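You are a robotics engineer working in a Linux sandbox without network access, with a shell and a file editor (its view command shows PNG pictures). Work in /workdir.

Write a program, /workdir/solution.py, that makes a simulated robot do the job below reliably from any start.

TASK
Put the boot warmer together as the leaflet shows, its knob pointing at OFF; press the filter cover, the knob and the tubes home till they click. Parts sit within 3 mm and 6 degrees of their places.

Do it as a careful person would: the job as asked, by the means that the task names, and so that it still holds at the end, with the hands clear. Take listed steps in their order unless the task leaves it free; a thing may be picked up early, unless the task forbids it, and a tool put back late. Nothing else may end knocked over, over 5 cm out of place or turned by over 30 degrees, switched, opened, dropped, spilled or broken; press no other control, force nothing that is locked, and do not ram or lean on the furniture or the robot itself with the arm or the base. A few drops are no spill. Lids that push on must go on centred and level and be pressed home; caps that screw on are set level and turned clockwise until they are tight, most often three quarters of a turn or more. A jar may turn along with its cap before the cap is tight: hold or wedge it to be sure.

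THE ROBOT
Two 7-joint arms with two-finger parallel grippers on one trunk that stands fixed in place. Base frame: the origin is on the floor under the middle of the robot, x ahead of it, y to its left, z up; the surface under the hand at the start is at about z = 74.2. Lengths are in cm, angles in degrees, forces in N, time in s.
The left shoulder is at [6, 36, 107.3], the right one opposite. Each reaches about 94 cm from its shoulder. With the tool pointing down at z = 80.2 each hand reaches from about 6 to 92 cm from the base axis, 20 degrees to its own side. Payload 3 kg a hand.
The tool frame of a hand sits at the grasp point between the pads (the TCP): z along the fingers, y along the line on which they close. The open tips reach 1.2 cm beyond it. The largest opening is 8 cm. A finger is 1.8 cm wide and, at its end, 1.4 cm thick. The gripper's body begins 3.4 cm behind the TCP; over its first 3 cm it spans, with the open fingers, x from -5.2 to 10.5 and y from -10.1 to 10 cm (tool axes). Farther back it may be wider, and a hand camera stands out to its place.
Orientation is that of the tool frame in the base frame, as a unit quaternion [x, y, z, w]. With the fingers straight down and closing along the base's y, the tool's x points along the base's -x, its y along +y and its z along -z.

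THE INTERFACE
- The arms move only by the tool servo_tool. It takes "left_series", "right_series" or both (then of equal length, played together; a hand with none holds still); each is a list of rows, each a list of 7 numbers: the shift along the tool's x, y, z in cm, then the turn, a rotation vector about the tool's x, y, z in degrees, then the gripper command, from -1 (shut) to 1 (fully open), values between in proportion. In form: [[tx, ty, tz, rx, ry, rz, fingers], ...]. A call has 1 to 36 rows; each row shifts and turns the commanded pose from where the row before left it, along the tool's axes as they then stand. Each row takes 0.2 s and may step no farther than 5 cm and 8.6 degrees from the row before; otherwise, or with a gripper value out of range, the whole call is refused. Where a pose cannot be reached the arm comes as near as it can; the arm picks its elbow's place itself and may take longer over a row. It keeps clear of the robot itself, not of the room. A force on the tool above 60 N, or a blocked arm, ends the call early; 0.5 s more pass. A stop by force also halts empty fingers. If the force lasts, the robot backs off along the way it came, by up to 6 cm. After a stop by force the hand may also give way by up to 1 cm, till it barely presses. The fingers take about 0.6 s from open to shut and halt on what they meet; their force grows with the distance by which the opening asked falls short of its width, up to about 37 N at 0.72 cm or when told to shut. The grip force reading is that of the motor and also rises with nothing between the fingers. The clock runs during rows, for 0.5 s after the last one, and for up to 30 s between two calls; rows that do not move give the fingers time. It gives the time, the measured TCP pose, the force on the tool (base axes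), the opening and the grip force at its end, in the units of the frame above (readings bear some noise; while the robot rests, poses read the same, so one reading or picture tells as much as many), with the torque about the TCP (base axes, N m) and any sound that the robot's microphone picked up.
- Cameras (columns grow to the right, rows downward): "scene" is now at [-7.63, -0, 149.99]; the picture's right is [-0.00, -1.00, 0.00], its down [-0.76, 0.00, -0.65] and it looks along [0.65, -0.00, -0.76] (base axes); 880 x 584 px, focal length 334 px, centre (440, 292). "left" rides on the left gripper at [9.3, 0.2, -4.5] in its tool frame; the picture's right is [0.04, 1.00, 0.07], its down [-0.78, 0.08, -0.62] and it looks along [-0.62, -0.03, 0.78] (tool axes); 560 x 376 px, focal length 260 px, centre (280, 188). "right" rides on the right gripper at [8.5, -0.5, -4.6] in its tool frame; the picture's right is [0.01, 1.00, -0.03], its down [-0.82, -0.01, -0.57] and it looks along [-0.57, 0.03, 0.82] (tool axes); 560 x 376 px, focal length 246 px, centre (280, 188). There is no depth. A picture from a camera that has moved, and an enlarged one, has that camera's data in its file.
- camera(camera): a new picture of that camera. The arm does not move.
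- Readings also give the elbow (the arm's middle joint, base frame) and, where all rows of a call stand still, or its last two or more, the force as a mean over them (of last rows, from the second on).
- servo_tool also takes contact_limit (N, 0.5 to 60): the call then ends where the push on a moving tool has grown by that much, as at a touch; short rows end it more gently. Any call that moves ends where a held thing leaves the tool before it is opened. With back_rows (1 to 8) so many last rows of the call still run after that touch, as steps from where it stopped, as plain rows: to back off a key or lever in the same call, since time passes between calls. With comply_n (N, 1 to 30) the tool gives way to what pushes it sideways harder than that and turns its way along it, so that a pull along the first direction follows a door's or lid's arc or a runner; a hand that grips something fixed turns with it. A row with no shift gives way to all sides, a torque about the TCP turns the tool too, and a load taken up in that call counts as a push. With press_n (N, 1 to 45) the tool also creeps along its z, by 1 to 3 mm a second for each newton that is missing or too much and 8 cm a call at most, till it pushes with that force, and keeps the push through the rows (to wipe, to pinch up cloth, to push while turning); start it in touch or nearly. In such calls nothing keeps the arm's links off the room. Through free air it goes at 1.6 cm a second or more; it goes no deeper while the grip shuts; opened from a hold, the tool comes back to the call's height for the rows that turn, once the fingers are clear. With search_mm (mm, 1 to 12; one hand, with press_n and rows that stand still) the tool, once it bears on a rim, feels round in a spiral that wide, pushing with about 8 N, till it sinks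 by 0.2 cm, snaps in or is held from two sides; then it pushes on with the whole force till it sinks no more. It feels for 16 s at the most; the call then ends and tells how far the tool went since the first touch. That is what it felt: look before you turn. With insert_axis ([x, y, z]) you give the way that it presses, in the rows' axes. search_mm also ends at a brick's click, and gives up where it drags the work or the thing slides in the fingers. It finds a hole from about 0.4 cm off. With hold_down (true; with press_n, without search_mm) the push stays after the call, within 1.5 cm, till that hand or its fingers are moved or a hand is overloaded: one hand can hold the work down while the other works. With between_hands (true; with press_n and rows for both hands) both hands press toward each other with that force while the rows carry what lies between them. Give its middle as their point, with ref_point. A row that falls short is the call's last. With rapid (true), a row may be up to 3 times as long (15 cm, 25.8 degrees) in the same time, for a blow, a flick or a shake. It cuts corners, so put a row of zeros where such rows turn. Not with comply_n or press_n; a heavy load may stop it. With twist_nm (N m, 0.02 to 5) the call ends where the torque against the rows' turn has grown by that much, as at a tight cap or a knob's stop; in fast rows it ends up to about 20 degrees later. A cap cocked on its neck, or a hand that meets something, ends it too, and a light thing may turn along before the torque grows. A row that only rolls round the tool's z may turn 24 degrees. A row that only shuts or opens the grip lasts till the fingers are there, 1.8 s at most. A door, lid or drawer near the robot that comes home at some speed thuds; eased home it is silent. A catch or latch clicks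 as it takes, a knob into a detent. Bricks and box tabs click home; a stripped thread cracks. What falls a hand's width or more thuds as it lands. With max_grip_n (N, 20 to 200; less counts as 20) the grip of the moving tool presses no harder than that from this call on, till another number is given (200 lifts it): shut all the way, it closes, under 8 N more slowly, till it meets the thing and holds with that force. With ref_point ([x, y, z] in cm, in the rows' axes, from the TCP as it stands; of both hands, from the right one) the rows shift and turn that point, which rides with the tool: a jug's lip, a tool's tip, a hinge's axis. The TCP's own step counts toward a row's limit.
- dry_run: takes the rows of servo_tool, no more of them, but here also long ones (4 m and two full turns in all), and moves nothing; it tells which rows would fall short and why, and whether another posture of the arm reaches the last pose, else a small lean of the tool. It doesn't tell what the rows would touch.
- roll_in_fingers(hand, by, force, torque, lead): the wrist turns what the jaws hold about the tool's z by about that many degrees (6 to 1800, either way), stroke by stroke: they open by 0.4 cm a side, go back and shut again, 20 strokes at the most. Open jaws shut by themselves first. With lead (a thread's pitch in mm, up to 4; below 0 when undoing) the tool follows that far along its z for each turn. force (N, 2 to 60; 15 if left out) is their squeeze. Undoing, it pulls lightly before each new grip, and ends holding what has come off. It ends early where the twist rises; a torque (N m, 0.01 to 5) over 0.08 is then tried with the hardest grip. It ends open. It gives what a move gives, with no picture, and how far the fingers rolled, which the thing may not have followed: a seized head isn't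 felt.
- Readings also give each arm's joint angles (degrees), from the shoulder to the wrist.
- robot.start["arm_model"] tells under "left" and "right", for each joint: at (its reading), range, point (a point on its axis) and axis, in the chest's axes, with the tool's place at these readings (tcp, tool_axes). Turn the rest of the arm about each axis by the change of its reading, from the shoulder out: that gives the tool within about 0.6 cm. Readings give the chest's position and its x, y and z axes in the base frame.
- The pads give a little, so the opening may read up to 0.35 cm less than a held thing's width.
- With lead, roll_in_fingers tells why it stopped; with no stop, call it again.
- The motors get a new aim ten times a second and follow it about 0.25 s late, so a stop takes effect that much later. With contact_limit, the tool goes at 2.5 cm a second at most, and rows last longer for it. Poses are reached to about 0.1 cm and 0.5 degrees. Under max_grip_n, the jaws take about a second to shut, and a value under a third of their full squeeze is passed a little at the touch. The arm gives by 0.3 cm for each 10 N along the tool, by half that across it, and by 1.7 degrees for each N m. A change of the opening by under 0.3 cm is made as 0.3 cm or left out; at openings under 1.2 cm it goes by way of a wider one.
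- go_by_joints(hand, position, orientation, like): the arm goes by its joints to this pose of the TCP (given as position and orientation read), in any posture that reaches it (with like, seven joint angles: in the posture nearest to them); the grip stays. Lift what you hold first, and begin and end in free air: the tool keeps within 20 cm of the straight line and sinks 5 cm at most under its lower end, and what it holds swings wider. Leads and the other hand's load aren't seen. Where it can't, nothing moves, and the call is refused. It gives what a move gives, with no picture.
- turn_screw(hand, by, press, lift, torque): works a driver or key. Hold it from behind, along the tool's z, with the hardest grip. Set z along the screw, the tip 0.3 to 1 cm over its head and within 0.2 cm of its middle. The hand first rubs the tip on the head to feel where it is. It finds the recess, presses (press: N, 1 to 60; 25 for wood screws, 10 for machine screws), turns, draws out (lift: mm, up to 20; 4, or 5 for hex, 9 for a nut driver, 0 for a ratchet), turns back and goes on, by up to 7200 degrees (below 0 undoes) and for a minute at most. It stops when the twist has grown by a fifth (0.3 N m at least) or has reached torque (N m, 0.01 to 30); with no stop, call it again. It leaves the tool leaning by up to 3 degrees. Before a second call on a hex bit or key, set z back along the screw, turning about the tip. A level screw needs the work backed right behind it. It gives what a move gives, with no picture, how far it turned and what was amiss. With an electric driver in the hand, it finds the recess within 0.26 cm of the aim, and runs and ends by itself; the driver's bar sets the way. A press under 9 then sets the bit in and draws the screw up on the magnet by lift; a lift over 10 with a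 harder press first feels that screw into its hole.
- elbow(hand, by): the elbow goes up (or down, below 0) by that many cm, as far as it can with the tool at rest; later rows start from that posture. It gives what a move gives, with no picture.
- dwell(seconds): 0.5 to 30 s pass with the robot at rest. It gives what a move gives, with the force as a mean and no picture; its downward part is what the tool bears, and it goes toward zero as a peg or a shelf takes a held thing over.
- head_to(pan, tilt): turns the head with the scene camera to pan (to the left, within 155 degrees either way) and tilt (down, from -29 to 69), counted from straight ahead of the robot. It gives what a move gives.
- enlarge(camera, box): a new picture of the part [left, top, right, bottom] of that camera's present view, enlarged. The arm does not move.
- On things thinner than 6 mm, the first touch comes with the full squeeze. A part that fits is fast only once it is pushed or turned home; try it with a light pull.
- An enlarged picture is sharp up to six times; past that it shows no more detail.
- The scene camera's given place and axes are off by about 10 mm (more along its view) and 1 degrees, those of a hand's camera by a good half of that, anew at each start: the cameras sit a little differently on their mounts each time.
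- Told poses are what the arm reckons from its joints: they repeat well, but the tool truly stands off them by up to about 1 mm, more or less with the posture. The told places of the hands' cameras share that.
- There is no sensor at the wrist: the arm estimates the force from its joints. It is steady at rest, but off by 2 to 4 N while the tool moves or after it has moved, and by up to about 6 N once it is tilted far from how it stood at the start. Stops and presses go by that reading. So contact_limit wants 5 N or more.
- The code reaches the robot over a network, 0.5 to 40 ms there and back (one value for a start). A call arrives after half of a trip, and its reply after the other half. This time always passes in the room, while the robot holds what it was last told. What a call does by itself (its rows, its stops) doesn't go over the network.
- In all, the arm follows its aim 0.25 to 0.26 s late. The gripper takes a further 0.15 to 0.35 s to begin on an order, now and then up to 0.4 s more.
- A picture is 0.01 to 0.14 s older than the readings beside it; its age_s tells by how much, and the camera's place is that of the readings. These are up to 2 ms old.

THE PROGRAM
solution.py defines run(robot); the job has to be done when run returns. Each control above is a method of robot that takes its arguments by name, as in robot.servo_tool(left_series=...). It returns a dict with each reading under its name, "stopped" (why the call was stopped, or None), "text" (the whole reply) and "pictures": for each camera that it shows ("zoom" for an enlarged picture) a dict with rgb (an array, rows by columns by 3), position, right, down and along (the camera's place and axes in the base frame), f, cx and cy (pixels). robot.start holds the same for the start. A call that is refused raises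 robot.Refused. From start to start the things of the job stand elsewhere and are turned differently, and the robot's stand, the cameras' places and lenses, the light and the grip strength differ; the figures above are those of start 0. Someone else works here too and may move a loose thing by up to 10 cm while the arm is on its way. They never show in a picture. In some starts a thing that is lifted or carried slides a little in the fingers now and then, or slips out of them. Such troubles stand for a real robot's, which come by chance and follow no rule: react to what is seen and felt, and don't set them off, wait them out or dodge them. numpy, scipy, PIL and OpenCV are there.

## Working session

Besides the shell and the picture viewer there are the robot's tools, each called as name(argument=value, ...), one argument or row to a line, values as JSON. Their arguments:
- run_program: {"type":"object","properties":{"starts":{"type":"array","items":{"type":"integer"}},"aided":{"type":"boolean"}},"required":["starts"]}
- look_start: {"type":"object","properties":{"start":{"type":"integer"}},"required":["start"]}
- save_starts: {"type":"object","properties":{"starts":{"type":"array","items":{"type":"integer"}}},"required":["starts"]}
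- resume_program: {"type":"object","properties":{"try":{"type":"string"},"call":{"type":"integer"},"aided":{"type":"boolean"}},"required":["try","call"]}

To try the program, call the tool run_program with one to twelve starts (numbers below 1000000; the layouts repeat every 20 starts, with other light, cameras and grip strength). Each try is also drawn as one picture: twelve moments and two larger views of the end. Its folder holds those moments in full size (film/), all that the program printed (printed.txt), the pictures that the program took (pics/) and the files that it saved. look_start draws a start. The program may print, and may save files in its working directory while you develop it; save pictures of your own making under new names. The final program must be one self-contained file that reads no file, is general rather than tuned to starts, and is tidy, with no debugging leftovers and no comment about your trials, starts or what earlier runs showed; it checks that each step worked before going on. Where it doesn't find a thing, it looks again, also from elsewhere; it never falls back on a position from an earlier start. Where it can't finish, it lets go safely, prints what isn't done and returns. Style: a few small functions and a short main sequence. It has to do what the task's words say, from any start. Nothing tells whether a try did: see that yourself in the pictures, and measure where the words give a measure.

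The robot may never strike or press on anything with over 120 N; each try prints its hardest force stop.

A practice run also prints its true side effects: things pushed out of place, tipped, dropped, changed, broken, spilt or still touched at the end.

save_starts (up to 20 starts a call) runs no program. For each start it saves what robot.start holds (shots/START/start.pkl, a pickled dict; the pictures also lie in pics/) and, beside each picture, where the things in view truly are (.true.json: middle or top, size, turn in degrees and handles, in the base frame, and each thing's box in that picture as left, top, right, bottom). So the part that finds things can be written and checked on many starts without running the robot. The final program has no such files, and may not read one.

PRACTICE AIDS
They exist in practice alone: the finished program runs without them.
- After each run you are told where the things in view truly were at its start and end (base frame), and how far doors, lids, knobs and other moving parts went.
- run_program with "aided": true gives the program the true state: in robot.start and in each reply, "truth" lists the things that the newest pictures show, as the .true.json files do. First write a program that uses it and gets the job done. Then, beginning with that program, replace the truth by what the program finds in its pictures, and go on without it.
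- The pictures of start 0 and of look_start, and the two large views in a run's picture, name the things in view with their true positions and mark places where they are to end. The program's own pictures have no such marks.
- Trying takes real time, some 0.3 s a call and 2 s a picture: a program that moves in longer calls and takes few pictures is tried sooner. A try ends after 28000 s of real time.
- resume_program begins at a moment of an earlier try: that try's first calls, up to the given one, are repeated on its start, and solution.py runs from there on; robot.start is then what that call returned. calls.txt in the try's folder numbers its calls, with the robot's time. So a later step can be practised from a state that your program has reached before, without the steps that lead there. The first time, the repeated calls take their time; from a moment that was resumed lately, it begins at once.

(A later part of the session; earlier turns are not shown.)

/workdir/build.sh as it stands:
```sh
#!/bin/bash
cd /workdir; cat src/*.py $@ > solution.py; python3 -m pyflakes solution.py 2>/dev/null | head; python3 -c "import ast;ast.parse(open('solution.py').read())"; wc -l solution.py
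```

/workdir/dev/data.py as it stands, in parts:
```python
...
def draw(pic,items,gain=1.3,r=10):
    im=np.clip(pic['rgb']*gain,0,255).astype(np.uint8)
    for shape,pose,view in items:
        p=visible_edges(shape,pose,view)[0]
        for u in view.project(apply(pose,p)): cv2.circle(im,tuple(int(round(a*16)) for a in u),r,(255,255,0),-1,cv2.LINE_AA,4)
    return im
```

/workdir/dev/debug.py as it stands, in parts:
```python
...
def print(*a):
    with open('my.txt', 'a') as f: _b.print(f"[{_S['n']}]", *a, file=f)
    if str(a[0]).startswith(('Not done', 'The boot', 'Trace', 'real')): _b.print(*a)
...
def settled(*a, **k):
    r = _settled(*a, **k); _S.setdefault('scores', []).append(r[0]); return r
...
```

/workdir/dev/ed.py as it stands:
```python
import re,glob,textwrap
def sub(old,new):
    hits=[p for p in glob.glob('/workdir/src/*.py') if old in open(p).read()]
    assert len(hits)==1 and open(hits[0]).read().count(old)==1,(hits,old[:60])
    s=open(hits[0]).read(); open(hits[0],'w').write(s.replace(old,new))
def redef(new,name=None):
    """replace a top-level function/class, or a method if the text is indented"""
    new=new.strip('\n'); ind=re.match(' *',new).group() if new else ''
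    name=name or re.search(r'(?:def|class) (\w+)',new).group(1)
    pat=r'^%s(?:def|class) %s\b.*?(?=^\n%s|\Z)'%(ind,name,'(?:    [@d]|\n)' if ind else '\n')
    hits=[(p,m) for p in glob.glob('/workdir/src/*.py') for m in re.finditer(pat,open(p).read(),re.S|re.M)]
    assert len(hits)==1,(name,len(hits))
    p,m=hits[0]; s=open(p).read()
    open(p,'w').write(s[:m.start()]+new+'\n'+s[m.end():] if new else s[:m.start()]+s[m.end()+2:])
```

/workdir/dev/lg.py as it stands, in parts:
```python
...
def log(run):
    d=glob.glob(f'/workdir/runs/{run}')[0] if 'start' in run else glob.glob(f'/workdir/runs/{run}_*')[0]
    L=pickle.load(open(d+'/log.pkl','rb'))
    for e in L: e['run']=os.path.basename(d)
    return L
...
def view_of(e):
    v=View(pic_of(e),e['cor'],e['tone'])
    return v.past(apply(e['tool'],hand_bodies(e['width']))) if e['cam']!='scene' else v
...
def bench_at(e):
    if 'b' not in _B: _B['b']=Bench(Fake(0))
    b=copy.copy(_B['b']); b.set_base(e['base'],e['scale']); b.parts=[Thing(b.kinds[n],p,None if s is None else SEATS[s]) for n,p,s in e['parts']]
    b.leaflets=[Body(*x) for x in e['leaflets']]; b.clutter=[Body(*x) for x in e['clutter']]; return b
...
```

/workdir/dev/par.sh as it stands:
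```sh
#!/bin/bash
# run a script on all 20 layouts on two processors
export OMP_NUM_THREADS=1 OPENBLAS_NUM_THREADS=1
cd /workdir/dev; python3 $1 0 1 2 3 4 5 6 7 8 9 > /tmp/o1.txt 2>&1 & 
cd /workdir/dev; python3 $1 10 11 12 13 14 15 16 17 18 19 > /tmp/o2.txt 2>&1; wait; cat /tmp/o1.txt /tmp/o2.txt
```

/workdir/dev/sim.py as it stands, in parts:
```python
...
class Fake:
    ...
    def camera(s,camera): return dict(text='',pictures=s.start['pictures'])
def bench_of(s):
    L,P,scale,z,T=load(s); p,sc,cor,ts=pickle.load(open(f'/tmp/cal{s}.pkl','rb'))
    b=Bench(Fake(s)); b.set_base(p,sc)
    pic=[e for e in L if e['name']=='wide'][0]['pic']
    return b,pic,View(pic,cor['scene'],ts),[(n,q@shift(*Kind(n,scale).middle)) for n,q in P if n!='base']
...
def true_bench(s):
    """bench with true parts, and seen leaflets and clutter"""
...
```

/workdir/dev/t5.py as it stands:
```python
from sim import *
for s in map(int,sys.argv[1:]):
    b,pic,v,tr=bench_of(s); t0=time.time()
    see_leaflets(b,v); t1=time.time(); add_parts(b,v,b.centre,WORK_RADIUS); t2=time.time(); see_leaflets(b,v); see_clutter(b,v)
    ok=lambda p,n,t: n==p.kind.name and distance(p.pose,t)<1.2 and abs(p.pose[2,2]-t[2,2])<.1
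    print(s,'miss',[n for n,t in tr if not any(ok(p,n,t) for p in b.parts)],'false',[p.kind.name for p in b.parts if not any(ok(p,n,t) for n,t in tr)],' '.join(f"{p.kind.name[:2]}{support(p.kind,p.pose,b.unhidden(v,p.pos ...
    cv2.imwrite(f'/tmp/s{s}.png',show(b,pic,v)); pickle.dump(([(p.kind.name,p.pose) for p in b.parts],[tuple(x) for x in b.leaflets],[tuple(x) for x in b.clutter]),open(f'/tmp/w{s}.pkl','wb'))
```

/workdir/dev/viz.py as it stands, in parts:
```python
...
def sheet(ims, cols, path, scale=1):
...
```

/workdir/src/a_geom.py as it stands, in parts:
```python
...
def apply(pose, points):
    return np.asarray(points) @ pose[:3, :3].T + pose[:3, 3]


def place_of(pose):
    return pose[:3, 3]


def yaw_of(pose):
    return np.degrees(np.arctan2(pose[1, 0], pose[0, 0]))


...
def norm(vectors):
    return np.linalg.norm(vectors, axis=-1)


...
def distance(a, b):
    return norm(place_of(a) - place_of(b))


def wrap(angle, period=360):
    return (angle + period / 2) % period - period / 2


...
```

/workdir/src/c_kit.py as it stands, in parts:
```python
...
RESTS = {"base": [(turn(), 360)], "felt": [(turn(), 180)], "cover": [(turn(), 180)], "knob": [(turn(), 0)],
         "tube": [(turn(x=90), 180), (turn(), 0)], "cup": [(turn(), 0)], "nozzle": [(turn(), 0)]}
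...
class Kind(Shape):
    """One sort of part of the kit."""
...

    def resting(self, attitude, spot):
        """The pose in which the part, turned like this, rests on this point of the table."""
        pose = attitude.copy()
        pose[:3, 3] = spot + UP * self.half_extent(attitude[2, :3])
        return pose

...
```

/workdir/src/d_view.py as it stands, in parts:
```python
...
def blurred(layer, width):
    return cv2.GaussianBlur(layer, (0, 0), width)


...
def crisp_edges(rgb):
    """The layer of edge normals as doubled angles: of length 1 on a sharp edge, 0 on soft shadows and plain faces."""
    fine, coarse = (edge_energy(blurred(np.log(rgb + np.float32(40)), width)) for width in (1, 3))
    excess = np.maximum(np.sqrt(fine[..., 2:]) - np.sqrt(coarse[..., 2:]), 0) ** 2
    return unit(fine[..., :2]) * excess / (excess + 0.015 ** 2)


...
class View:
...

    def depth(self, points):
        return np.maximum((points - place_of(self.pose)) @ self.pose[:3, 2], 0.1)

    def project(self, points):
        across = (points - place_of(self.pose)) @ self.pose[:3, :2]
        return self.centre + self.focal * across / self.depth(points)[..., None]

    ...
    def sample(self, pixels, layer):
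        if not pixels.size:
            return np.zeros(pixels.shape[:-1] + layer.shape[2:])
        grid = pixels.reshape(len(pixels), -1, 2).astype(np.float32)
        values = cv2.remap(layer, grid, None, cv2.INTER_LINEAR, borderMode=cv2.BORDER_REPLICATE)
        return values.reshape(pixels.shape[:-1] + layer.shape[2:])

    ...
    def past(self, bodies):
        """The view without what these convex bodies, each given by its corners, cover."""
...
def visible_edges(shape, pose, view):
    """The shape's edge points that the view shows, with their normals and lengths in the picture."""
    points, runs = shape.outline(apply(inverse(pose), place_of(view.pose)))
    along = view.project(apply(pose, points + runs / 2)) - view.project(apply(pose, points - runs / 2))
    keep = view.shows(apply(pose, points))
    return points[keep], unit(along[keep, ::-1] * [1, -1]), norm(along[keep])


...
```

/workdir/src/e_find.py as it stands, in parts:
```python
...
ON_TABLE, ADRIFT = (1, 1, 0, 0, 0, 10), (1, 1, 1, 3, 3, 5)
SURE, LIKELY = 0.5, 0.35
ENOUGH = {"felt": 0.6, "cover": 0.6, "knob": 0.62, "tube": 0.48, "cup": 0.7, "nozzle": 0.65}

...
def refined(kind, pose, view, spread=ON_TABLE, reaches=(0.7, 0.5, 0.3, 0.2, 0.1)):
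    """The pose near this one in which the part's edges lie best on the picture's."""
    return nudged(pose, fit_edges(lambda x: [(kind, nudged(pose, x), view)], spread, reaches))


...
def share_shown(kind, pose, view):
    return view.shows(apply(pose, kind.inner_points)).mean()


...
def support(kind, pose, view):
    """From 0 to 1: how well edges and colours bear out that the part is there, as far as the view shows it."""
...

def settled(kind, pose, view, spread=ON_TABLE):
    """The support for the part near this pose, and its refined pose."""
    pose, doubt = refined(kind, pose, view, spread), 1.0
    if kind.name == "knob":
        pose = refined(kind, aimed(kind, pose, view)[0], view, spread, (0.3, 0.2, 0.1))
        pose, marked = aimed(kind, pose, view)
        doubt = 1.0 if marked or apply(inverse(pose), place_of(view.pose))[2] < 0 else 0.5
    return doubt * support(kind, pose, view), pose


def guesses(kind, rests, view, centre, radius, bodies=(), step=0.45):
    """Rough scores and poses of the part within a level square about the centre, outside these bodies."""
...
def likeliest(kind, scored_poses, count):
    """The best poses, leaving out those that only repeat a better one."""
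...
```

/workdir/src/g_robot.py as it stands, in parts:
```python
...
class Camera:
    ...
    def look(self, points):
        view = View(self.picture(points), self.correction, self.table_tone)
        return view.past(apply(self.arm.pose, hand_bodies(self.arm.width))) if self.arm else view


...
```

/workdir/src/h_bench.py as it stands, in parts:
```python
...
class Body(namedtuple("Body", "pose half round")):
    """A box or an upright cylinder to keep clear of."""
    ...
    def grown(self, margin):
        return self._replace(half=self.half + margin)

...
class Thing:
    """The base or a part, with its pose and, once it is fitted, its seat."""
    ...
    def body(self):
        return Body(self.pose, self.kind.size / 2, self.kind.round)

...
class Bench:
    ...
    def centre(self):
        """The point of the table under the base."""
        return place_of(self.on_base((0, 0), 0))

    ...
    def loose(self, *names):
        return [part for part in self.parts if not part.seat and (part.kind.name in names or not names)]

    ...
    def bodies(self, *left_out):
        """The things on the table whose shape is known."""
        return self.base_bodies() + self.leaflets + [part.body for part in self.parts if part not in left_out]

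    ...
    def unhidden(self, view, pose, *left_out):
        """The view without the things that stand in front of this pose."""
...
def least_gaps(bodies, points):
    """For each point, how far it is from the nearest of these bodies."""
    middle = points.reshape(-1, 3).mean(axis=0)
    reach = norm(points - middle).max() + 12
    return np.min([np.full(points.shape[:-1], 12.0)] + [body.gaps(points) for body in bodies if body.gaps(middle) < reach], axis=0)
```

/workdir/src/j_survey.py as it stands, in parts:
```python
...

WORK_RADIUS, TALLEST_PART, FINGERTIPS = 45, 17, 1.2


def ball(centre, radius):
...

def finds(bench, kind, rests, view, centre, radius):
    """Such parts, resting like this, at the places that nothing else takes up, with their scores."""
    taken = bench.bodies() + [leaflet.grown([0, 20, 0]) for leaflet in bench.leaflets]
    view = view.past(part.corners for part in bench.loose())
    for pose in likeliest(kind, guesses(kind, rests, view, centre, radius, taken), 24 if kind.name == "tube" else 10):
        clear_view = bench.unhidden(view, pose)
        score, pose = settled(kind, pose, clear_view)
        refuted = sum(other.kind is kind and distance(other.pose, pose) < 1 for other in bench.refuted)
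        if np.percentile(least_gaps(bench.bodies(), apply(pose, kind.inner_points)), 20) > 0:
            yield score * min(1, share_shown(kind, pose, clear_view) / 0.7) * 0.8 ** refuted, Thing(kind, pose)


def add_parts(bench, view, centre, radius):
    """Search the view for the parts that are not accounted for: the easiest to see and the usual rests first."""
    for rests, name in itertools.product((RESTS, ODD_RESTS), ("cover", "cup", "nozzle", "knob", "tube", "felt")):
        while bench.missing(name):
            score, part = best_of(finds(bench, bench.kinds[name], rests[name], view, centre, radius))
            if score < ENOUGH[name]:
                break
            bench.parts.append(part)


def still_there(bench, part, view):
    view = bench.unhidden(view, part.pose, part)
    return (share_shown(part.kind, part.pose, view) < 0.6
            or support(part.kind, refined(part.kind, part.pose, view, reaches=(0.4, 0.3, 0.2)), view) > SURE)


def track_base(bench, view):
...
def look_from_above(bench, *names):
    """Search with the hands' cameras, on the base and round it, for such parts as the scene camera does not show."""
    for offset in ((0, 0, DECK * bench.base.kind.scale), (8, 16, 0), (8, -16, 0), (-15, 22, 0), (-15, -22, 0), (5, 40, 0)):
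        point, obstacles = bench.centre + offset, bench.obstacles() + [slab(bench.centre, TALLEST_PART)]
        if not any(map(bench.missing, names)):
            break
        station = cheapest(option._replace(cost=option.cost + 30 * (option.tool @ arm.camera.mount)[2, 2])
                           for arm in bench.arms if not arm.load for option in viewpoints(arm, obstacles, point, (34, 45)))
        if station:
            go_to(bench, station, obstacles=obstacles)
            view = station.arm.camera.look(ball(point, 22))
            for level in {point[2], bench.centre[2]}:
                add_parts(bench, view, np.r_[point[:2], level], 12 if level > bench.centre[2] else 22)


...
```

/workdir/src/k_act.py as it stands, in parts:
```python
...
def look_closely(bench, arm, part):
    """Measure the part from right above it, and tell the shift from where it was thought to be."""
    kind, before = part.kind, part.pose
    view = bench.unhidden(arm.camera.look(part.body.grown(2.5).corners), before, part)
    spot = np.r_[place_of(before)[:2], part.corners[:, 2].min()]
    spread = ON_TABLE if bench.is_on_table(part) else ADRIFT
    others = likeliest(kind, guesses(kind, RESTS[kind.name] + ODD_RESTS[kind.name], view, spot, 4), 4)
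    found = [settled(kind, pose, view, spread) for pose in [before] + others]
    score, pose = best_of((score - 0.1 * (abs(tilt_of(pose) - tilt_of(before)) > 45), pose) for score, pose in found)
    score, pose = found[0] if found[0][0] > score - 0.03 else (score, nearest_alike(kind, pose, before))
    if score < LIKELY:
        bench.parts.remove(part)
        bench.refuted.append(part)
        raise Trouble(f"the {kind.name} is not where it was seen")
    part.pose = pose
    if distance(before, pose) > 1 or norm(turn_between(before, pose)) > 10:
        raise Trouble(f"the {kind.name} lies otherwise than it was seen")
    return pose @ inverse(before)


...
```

View /tmp/v.png

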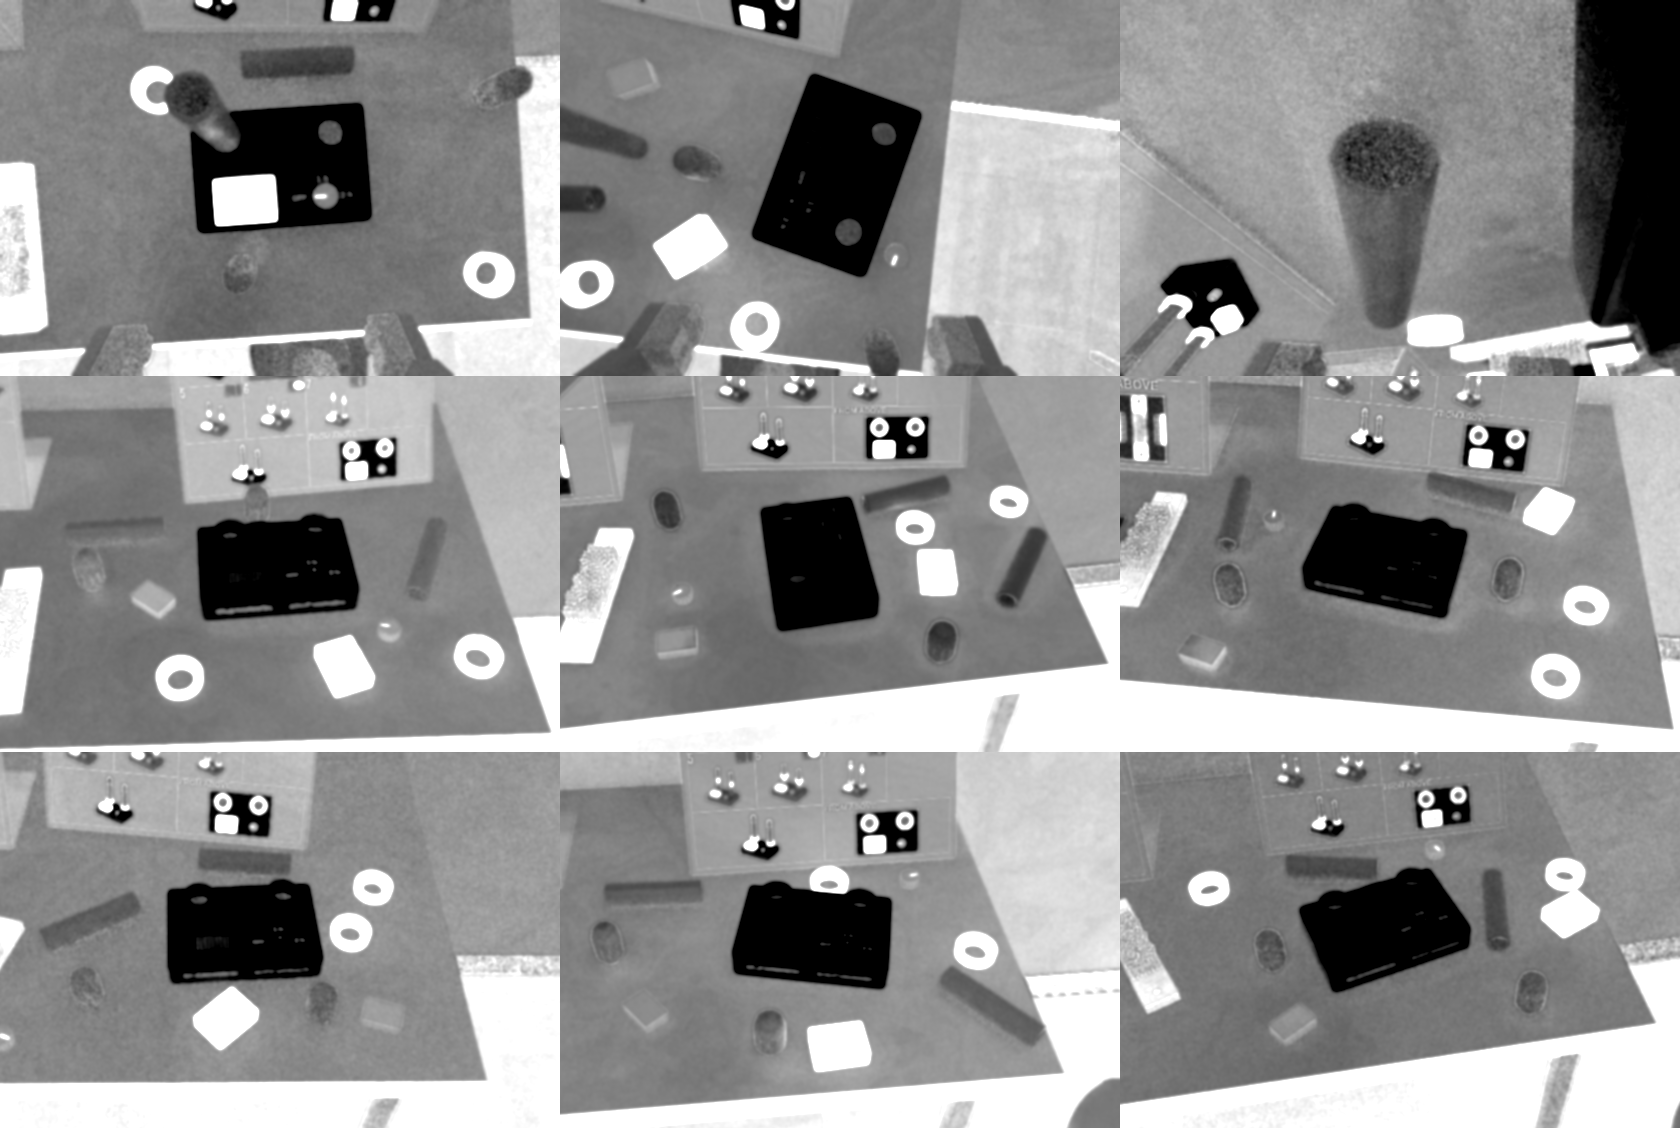

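```bash
cd /workdir/dev && python3 - <<'EOF'
from ed import *
sub('''    def depth(self, points):
        return np.maximum((points''','''    def vivid(self):
        """The view with its hues much stronger: a grey tube differs from the table in little else."""
        view = copy.copy(self)
        boost = blurred(self.warmth, 0.7).clip(-0.4, 0.4)[..., None] * np.float32([4, 0, -4])
        view.tones, view.colours = self.tones + boost, self.colours * np.exp(boost)
        view.crisp = crisp_edges(view.colours)
        return view

    def depth(self, points):
        return np.maximum((points''')
sub('''    def resting(self, attitude, spot):''','''    def clearest(self, view):
        """The view in which the part stands out best from the table."""
        return view.vivid() if self.name == "tube" else view

    def resting(self, attitude, spot):''')
sub('''    view = view.past(part.corners for part in bench.loose())
''','''    view = kind.clearest(view).past(part.corners for part in bench.loose())
''')
EOF
cat > t13.py <<'EOF'
from lg import *
def one(tag,b,v,truth,centre,radius):
    k=b.kinds['tube']; b.parts=[p for p in b.parts if p.seat or p.kind.name!='tube']
    f=sorted(finds(b,k,RESTS['tube'],v,centre,radius),key=lambda x:-x[0]); out=[]
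    for t in truth:
        near=[(s,p) for s,p in f if norm(place_of(p.pose)-t)<3.5]
        out.append(f"{near[0][0]:.2f}/{norm(place_of(near[0][1].pose)-t):.1f}" if near else 'none')
    far=[(s,p) for s,p in f if all(norm(place_of(p.pose)-t)>7 for t in truth)]
    print(tag,*out,'false',far and round(far[0][0],2),flush=True)
for s in map(int,sys.argv[1:]):
    b0,pic,v,tr=bench_of(s); b=true_bench(s); one(s,b,v,[place_of(p) for n,p in tr if n=='tube'],b.centre,45)
if sys.argv[1]=='0':
    for r in ('025_start48','025_start44','025_start46'):
        for e in [e for e in log(r) if e['tag']=='above'][1::2]+[e for e in log(r) if e['tag']=='round'][1:2]:
            b=bench_at(e); one(r+e['tag'],b,view_of(e),[np.array(t['centre']) for t in e['truth'] if t['name']=='air tube' and t['centre'][2]<84],b.centre,40)
EOF
./par.sh t13.py | paste - - ; for g in 2; do sed -i "s/np.float32(\[4, 0, -4\])/np.float32([$g, 0, -$g])/" ../src/d_view.py; ./par.sh t13.py | paste - -; done
```

```text
0 0.80/0.4 0.87/0.1 false 0.5	1 0.86/0.1 0.86/0.2 false 0.5
2 0.74/0.0 0.76/0.2 false 0.48	3 0.88/0.6 0.85/0.3 false 0.49
4 0.82/0.3 none false 0.52	5 0.76/0.4 0.86/0.3 false 0.48
6 0.65/0.5 0.76/0.1 false 0.5	7 0.76/0.1 0.82/0.1 false 0.49
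8 0.80/0.8 0.58/0.8 false 0.51	9 0.73/0.6 0.82/0.1 false 0.46
025_start48above 0.75/0.1 false 0.43	025_start48round 0.80/0.2 0.67/0.7 false 0.47
025_start44above none 0.95/0.1 false 0.64	025_start44round 0.56/1.2 0.88/0.6 false 0.62
025_start46round 0.80/0.1 0.84/0.2 false 0.44	10 0.86/0.4 0.78/0.3 false 0.65
11 0.83/0.2 0.80/0.5 false 0.45	12 0.76/0.1 0.62/0.9 false 0.47
13 0.70/0.1 0.70/0.2 false 0.5	14 0.68/1.4 0.77/0.2 false 0.49
15 0.79/0.1 0.75/0.4 false 0.66	16 0.88/0.3 0.85/0.2 false 0.48
17 0.76/0.2 0.80/0.5 false 0.7	18 0.87/0.1 0.83/0.2 false 0.51
19 0.84/0.5 0.83/0.5 false 0.41	
0 0.72/0.3 0.81/0.1 false 0.49	1 0.81/0.1 0.83/0.2 false 0.42
2 0.64/0.4 0.69/0.2 false 0.47	3 0.80/0.5 0.78/0.3 false 0.49
4 0.75/0.3 none false 0.52	5 0.72/0.4 0.77/0.4 false 0.48
6 0.70/0.5 0.53/0.2 false 0.48	7 0.66/0.1 0.76/0.2 false 0.45
8 0.74/0.7 0.34/0.3 false 0.5	9 0.68/0.6 0.71/0.2 false 0.46
025_start48above 0.63/0.1 false 0.41	025_start48round 0.73/0.2 0.61/2.7 false 0.48
025_start44above none 0.94/0.1 false 0.64	025_start44round 0.62/0.9 0.80/0.6 false 0.59
025_start46round 0.71/0.1 0.72/0.2 false 0.43	10 0.73/0.4 0.71/0.3 false 0.59
11 0.76/0.2 0.74/0.5 false 0.5	12 0.71/0.1 0.55/0.2 false 0.46
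13 0.69/0.1 0.63/0.2 false 0.52	14 0.66/1.3 0.68/0.2 false 0.53
15 0.71/0.1 0.67/0.4 false 0.62	16 0.81/0.3 0.76/0.2 false 0.47
17 0.64/0.2 0.70/0.6 false 0.48	18 0.80/0.1 0.78/0.3 false 0.5
19 0.74/0.5 0.74/0.4 false 0.4	
```

```bash
cd /workdir/dev && sed -i "s/np.float32(\[2, 0, -2\])/np.float32([4, 0, -4])/" ../src/d_view.py; python3 - <<'EOF'
from lg import *
ims=[]
for s in (4,10,15,17,14,8):
    b0,pic,v,tr=bench_of(s); b=true_bench(s); k=b.kinds['tube']; T=b.loose('tube'); b.parts=[p for p in b.parts if p.kind.name!='tube']
    f=sorted(finds(b,k,RESTS['tube'],v,b.centre,45),key=lambda x:-x[0])
    far=[(s_,p) for s_,p in f if all(distance(p.pose,t.pose)>7 for t in T)][:1]
    near=[x for t in T for x in [(s_,p) for s_,p in f if distance(p.pose,t.pose)<7][:1]]
    vv=v.vivid()
    print(s,[(round(a,2),place_of(p.pose),p.upright) for a,p in far+near],[(round(settled(k,t.pose,b.unhidden(vv,t.pose))[0],2),place_of(t.pose)) for t in T])
    im=draw(dict(pic,rgb=np.exp(vv.tones)*110),[(k,p.pose,v) for _,p in far+near],r=10); ims.append(im[100:440,130:800])
sheet(ims,2,'/tmp/v.png')
EOF
```

```text
4 [(np.float64(0.52), array([ 44.86, -29.51,  75.55]), np.False_), (np.float64(0.82), array([61.78, 21.8 , 75.55]), np.False_)] [(np.float64(0.82), array([61.5 , 21.9 , 75.54])), (np.float64(0.81), array([69.5 , 10.6 , 81.42]))]
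10 [(np.float64(0.65), array([ 68.16, -18.34,  76.91]), np.False_), (np.float64(0.86), array([48.55, 31.16, 76.91]), np.False_), (np.float64(0.78), array([ 62.32, -16.8 ,  82.96]), np.True_)] [(np.float64(0.86), array([48.8, 31.5, 76.9])), (np.float64(0.76), array([ 62.5 , -17.  ,  82.96]))]
15 [(np.float64(0.66), array([14.04,  2.01, 76.  ]), np.False_), (np.float64(0.79), array([61.2 ,  8.89, 76.  ]), np.False_), (np.float64(0.75), array([ 46.36, -26.81,  82.02]), np.True_)] [(np.float64(0.8), array([61.3 ,  9.  , 75.99])), (np.float64(0.7), array([ 46.7 , -27.1 ,  82.02]))]
17 [(np.float64(0.7), array([14.45, -2.62, 74.94]), np.False_), (np.float64(0.76), array([51.86, 27.21, 74.94]), np.False_), (np.float64(0.8), array([66.11,  6.02, 74.94]), np.False_)] [(np.float64(0.76), array([52.  , 27.4 , 74.93])), (np.float64(0.8), array([66.6 ,  6.1 , 74.93]))]
14 [(np.float64(0.49), array([76.92,  7.68, 76.3 ]), np.False_), (np.float64(0.68), array([76.49, -1.77, 82.02]), np.True_), (np.float64(0.77), array([ 76.91, -15.88,  76.3 ]), np.False_)] [(np.float64(0.63), array([77.9 , -1.6 , 82.02])), (np.float64(0.76), array([ 77.1 , -16.  ,  76.29]))]
8 [(np.float64(0.51), array([44.68,  0.5 , 75.4 ]), np.False_), (np.float64(0.8), array([73.59, 36.93, 75.4 ]), np.False_), (np.float64(0.58), array([80.64,  8.45, 75.4 ]), np.False_)] [(np.float64(0.69), array([73.8 , 37.7 , 75.39])), (np.float64(0.77), array([81.4 ,  8.2 , 75.39]))]
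```

View /tmp/v.png

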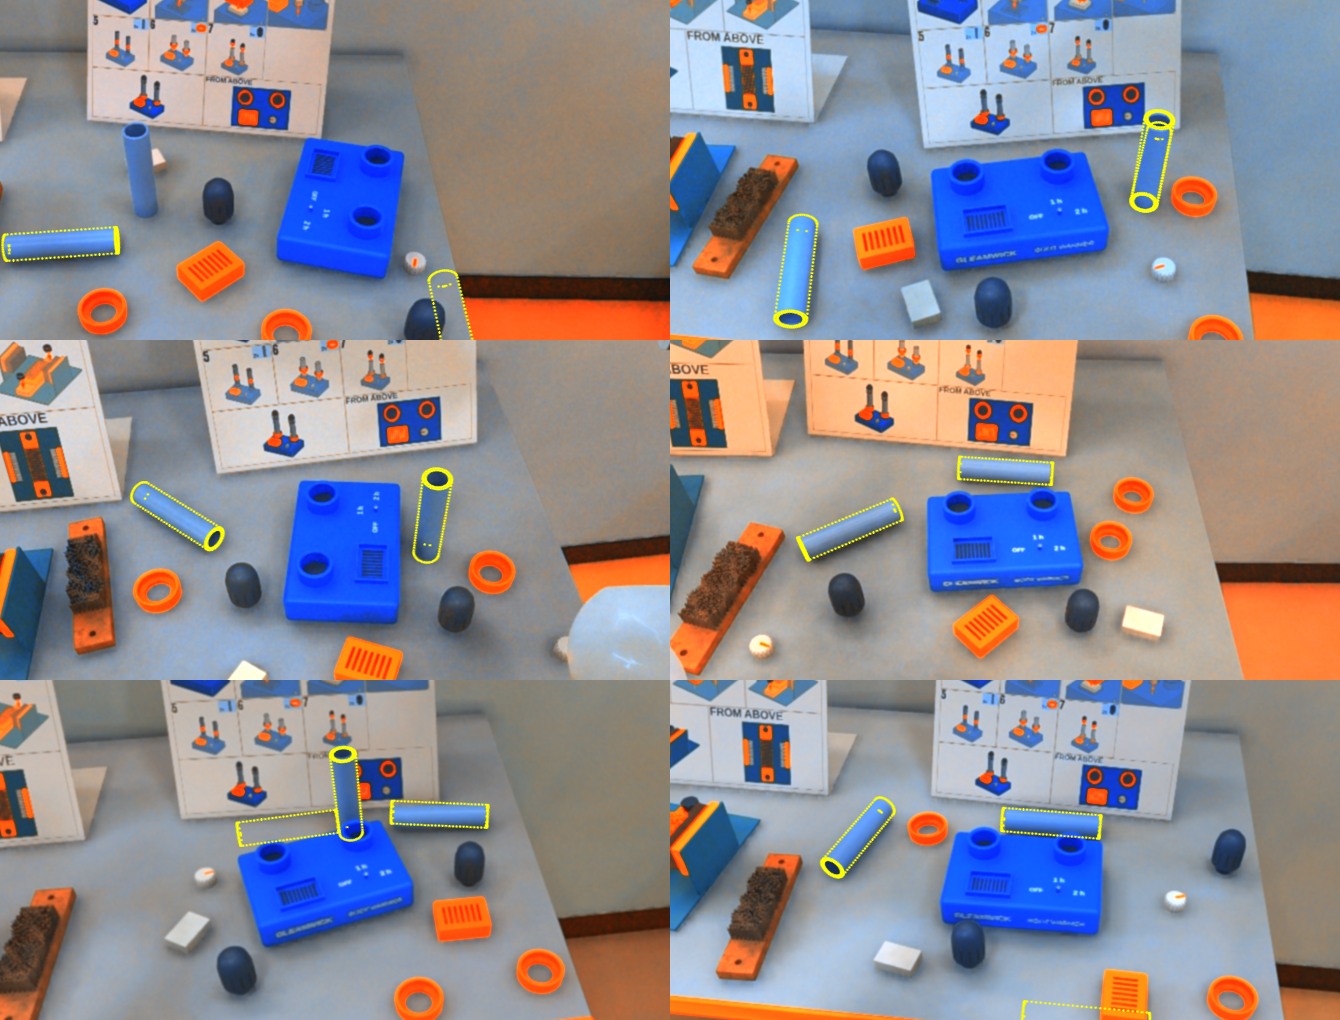

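```bash
cd /workdir/dev && python3 - <<'EOF'
from ed import *
sub('"tube": 0.48,','"tube": 0.5,')
sub('''def settled(kind, pose, view, spread=ON_TABLE):''','''def share_bluer(kind, pose, view):
    """The share of the part's edges along which it is bluer than what shows beside it."""
    points, normals, lengths = visible_edges(kind, pose, view)
    pixels, gap = view.project(apply(pose, points)), 0.6 * normals * view.focal / view.depth(place_of(pose))
    own = np.median(view.sample(view.project(apply(pose, kind.inner_points)), view.warmth))
    beside = np.maximum(view.sample(pixels + gap, view.warmth), view.sample(pixels - gap, view.warmth))
    return lengths @ (beside > own + 0.015) / max(lengths.sum(), 1)


def settled(kind, pose, view, spread=ON_TABLE):''')
redef('''
def finds(bench, kind, rests, view, centre, radius):
    """Such parts, resting like this, at the places that nothing else takes up, with their scores."""
    taken = bench.bodies() + [leaflet.grown([0, 20, 0]) for leaflet in bench.leaflets] + [TRUNK]
    view = kind.clearest(view)
    unexplained = view.past(part.corners for part in bench.loose())
    rough = guesses(kind, rests[kind.name], view, centre, radius, taken)
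    for pose in likeliest(kind, rough, 24 if kind.name == "tube" else 10):
        clear_view = bench.unhidden(unexplained, pose)
        score, pose = settled(kind, pose, clear_view)
        score *= min(1, share_shown(kind, pose, clear_view) / (0.6 if rests is RESTS else 1))
        score *= 0.8 ** sum(other.kind is kind and distance(other.pose, pose) < 1 for other in bench.refuted)
        if kind.name == "tube":
            score *= np.interp(share_bluer(kind, pose, clear_view), (0.45, 0.75), (0.7, 1))
        if np.percentile(least_gaps(bench.bodies(), apply(pose, kind.inner_points)), 20) > 0:
            yield score, Thing(kind, pose)
''')
sub("bench.kinds[name], rests[name], view","bench.kinds[name], rests, view")
sub('''WORK_RADIUS, TALLEST_PART, FINGERTIPS = 45, 17, 1.2
''','''WORK_RADIUS, TALLEST_PART, FINGERTIPS = 45, 17, 1.2
TRUNK = Body(np.eye(4), np.array([19, 25, 150]), False)
''')
redef('''
def still_there(bench, part, view):
    kind, view = part.kind, bench.unhidden(part.kind.clearest(view), part.pose, part)
    return (share_shown(kind, part.pose, view) < 0.6
            or support(kind, refined(kind, part.pose, view, reaches=(0.4, 0.3, 0.2)), view) > LIKELY)
''')
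sub("view = bench.unhidden(arm.camera.look(part.body.grown(2.5).corners), before, part)","view = bench.unhidden(kind.clearest(arm.camera.look(part.body.grown(2.5).corners)), before, part)")
sub("12 if level > bench.centre[2] else 22)","12 if level > bench.centre[2] else 33)")
EOF
sed -i "s/RESTS\['tube'\]/RESTS/" t13.py; ./par.sh t13.py | paste - - ; ./par.sh t5.py | cut -c1-110 | grep -v "miss \[\] false \[\]"
python3 - <<'EOF'
from lg import *
for d in sorted(glob.glob('/workdir/runs/02[45]*')):
    for e in log(os.path.basename(d)):
        if e['tag']=='close' and e['things'][0][0]=='tube':
            k=Kind('tube',e['scale']); v=view_of(e); p=e['things'][0][1]; t=min([t for t in e['truth'] if t['name']=='air tube'],key=lambda t:norm(place_of(p)-t['centre']))
            s,q=settled(k,e['before'],v.vivid()); s2,q2=settled(k,q,v)
            print(e['run'],e['n'],round(support(k,p,v),2),place_of(p)[:2]-t['centre'][:2],'vivid',round(s,2),place_of(q)[:2]-t['centre'][:2],round(wrap(yaw_of(q)-yaw_of(p),180),1))
EOF
```

```text
0 0.80/0.4 0.87/0.1 false 0.47	1 0.86/0.1 0.86/0.2 false 0.5
2 0.74/0.0 0.76/0.2 false 0.35	3 0.88/0.6 0.85/0.3 false 0.47
4 0.82/0.3 0.76/0.3 false 0.6	5 0.76/0.4 0.86/0.3 false 0.45
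6 0.65/0.5 0.76/0.1 false 0.5	7 0.76/0.1 0.82/0.1 false 0.36
8 0.80/0.8 0.67/0.8 false 0.52	9 0.73/0.6 0.82/0.1 false 0.34
025_start48above 0.75/0.1 false 0.34	025_start48round 0.80/0.2 0.67/0.7 false 0.46
025_start44above none none false 0.64	025_start44round 0.56/1.2 0.88/0.6 false 0.62
025_start46round 0.80/0.1 0.84/0.2 false 0.32	10 0.86/0.4 0.78/0.3 false 0.65
11 0.83/0.2 0.80/0.5 false 0.44	12 0.76/0.1 0.62/0.9 false 0.45
13 0.60/0.1 0.70/0.2 false 0.5	14 0.68/1.4 0.77/0.2 false 0.39
15 0.79/0.1 0.75/0.4 false 0.6	16 0.88/0.3 0.85/0.2 false 0.45
17 0.76/0.2 0.80/0.5 false 0.45	18 0.87/0.1 0.83/0.2 false 0.5
19 0.84/0.5 0.83/0.5 false 0.32	
2 miss ['cup'] false [] co74 cu94 no98 no92 kn73 tu69 tu69 fe68 7 1 7
4 miss ['felt'] false [] co94 cu95 cu93 no98 no89 kn80 tu80 tu68 4 1 9
15 miss ['knob'] false [] co96 cu95 cu93 no97 no97 tu73 tu77 fe74 9 1 10
024_start9 249 0.61 [-0.06  0.1 ] vivid 0.6 [-0.04  0.11] 0.1
024_start9 275 0.76 [-0.05 -0.07] vivid 0.79 [-0.09 -0.06] 0.0
025_start40 123 0.84 [-0.15 -0.13] vivid 0.82 [-0.15 -0.13] 0.0
025_start40 131 0.83 [-0.1   0.02] vivid 0.8 [-0.1   0.02] -0.0
025_start40 151 0.84 [ 0.02 -0.06] vivid 0.8 [ 0.02 -0.12] -0.2
025_start40 173 0.75 [ 0.1  -0.02] vivid 0.73 [ 0.1  -0.02] 0.0
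025_start42 110 0.51 [0.07 0.04] vivid 0.61 [0.03 0.06] 0.8
025_start42 132 0.57 [ 0.05 -0.18] vivid 0.61 [ 0.07 -0.13] 0.1
025_start44 53 0.81 [ 0.01 -0.02] vivid 0.83 [ 0.   -0.02] 2.5
025_start44 164 0.78 [ 0.01 -0.  ] vivid 0.78 [-0.01  0.01] -4.1
025_start44 193 0.59 [-0.16  2.04] vivid 0.17 [1.01 0.01] -1.0
025_start44 201 0.75 [-0.06  0.03] vivid 0.81 [-0.05  0.03] -0.1
025_start46 107 0.65 [ 0.03 -0.06] vivid 0.78 [ 0.02 -0.05] 0.0
025_start46 129 0.72 [ 0.11 -0.11] vivid 0.21 [-1.25  0.07] 4.7
025_start48 112 0.6 [ 0.07 -0.02] vivid 0.64 [ 0.04 -0.  ] 0.1
025_start50 135 0.72 [-0.05 -0.01] vivid 0.72 [-0.05 -0.02] -1.3
025_start50 154 0.57 [-0.17 -0.08] vivid 0.66 [-0.17 -0.08] 0.1
025_start51 123 0.58 [0.08 0.07] vivid 0.75 [0.06 0.06] -0.3
025_start51 144 0.69 [0.12 0.01] vivid 0.7 [0.12 0.01] -0.1
025_start55 141 0.78 [ 0.06 -0.05] vivid 0.77 [ 0.06 -0.05] -1.0
025_start55 168 0.67 [ 0.05 -0.01] vivid 0.74 [-0.   -0.06] 0.0
```

```bash
cd /workdir && ./build.sh dev/debug.py && grep -n "def share_bluer\|def vivid\|def clearest\|^TRUNK\|def sits\|def finish" src/*.py && sed -n '/^def park/,/^def viewpoints/p' src/i_plan.py && sed -n '/^def fits_in_its_turn/,/^def free_spots/p' src/l_way.py && sed -n '/^def press_home/,/^def carry/p' src/k_act.py && head -5 runs/025_start42/calls.txt
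```

```text
1925 solution.py
src/c_kit.py:77:    def clearest(self, view):
src/d_view.py:50:    def vivid(self):
src/e_find.py:55:def share_bluer(kind, pose, view):
src/j_survey.py:4:TRUNK = Body(np.eye(4), np.array([19, 25, 150]), False)
src/k_act.py:178:def sits(bench, arm, part, seat, proud=0.4):
src/k_act.py:192:def finish(bench, arm, part, seat, clicks):
def park(arm, obstacles):
    """Take the arm up and aside, out of the scene camera's view."""
    if not arm.is_at(arm.parking, 1):
        travel(Station(0, arm, arm.parking, arm.kinematics.solve([arm.parking])[0][0]), obstacles)


def go_to(bench, station, height=0, opening=None, obstacles=None):
    """Park the other arm, set the fingers and travel to the station."""
    obstacles = obstacles or bench.obstacles()
    for arm in bench.arms:
        if arm is not station.arm:
            park(arm, obstacles)
    if opening:
        station.arm.opening = min(opening, OPEN)
    travel(station, obstacles, height)


def viewpoints(arm, obstacles, point, ranges, asides=(0,)):
def fits_in_its_turn(bench, part):
    """Whether the part can be brought to its seat from where it lies, once the parts before it are fitted."""
    seats = [seat for seat in bench.open_seats() if seat.name == part.kind.name]
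    earlier = set(SEATS[:SEATS.index(seats[-1]) + 1])
    if len(seats) > 1 and part.upright:
        return any(picks(bench.supposing(filled=earlier), part))
    return all(fitting(bench.supposing(filled=earlier - {seat}), [part], [seat]) for seat in seats)


def free_spots(bench, part, count=8):
def press_home(bench, arm, seat):
    """Press on the part's top with the fingertips, harder and harder, till it clicks."""
    clicks, opening = bench.link.clicks, CLICKING[seat.name]
    top = raised(bench.seat_pose(seat), bench.kinds[seat.name].middle[2] + FINGERTIPS)
    tools = [top @ pointing_down(yaw, pitch) for yaw in range(0, 360, 15) for pitch in (-20, 0, 20)]
    station = cheapest(stations(arm, bench.obstacles(), tools, opening))
    if not station:
        return
    standing = Thing(bench.kinds[seat.name], raised(bench.seat_pose(seat), 0.5))
    go_to(bench, station, 3.5, opening, bench.obstacles() + [standing.body])
    if arm.feel(raised(station.tool, -0.5)):
        for force in (30, 45):
            if bench.link.clicks == clicks:
                arm.press(force, comply_n=7)
        if bench.link.clicks == clicks:
            arm.move(raised(station.tool, 1.5))
            arm.feel(raised(station.tool, -2.5), step=0.12, force=50)
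    arm.move(raised(station.tool, HOVER))


def sits(bench, arm, part, seat, proud=0.4):
    """Look where the part lies that has been let go: whether it is in its seat, at most so far proud of it."""
    kind, placed = part.kind, Thing(part.kind, bench.seat_pose(seat))
    arm.grip(OPEN)
    view = arm.camera.look(placed.body.grown(3).corners)
    goal = seat_in_view(bench, arm, seat, view, [placed.corners] * (seat.name != "cup"))
    view = view.past([bench.carrier(seat).corners] * (seat.name == "cup"))
    score, pose = best_of(settled(kind, raised(goal, height), view, ADRIFT) for height in (0, 0.7))
    part.pose = pose if score > LIKELY else None
    miss = place_of(pose) - place_of(goal)
    skew = norm(turn_between(goal, pose)[:3 if len(kind.symmetries()) < 5 else 2])
    return score > LIKELY and norm(miss[:2]) < 0.45 and -0.5 < miss[2] < proud and skew < 5


def finish(bench, arm, part, seat, clicks):
    """Press the part home if it has not clicked since this count, and note it as fitted or as loose."""
    if seat.name in CLICKING and bench.link.clicks == clicks and sits(bench, arm, part, seat, proud=0.9):
        press_home(bench, arm, seat)
    clicked, seated = seat.name in CLICKING and bench.link.clicks > clicks, sits(bench, arm, part, seat)
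    if seated or clicked:
        part.seat, part.pose = seat, bench.seat_pose(seat)
    if part.pose is not None:
        bench.parts.append(part)
    if not part.seat:
        raise Trouble(f"the {seat.name} does not sit right")
    if not seated:
        bench.doubts.append(f"the {seat.name} clicked, but does not look as if it sat right")
    if seat.name in CLICKING and not clicked:
        bench.doubts.append(f"the {seat.name} sits in its place, but was not heard to click")


def carry(bench, arm, target):
1 0.0 s camera
2 0.1 s camera
3 0.2 s camera
4 6.9 s servo_tool
5 10.2 s servo_tool
```

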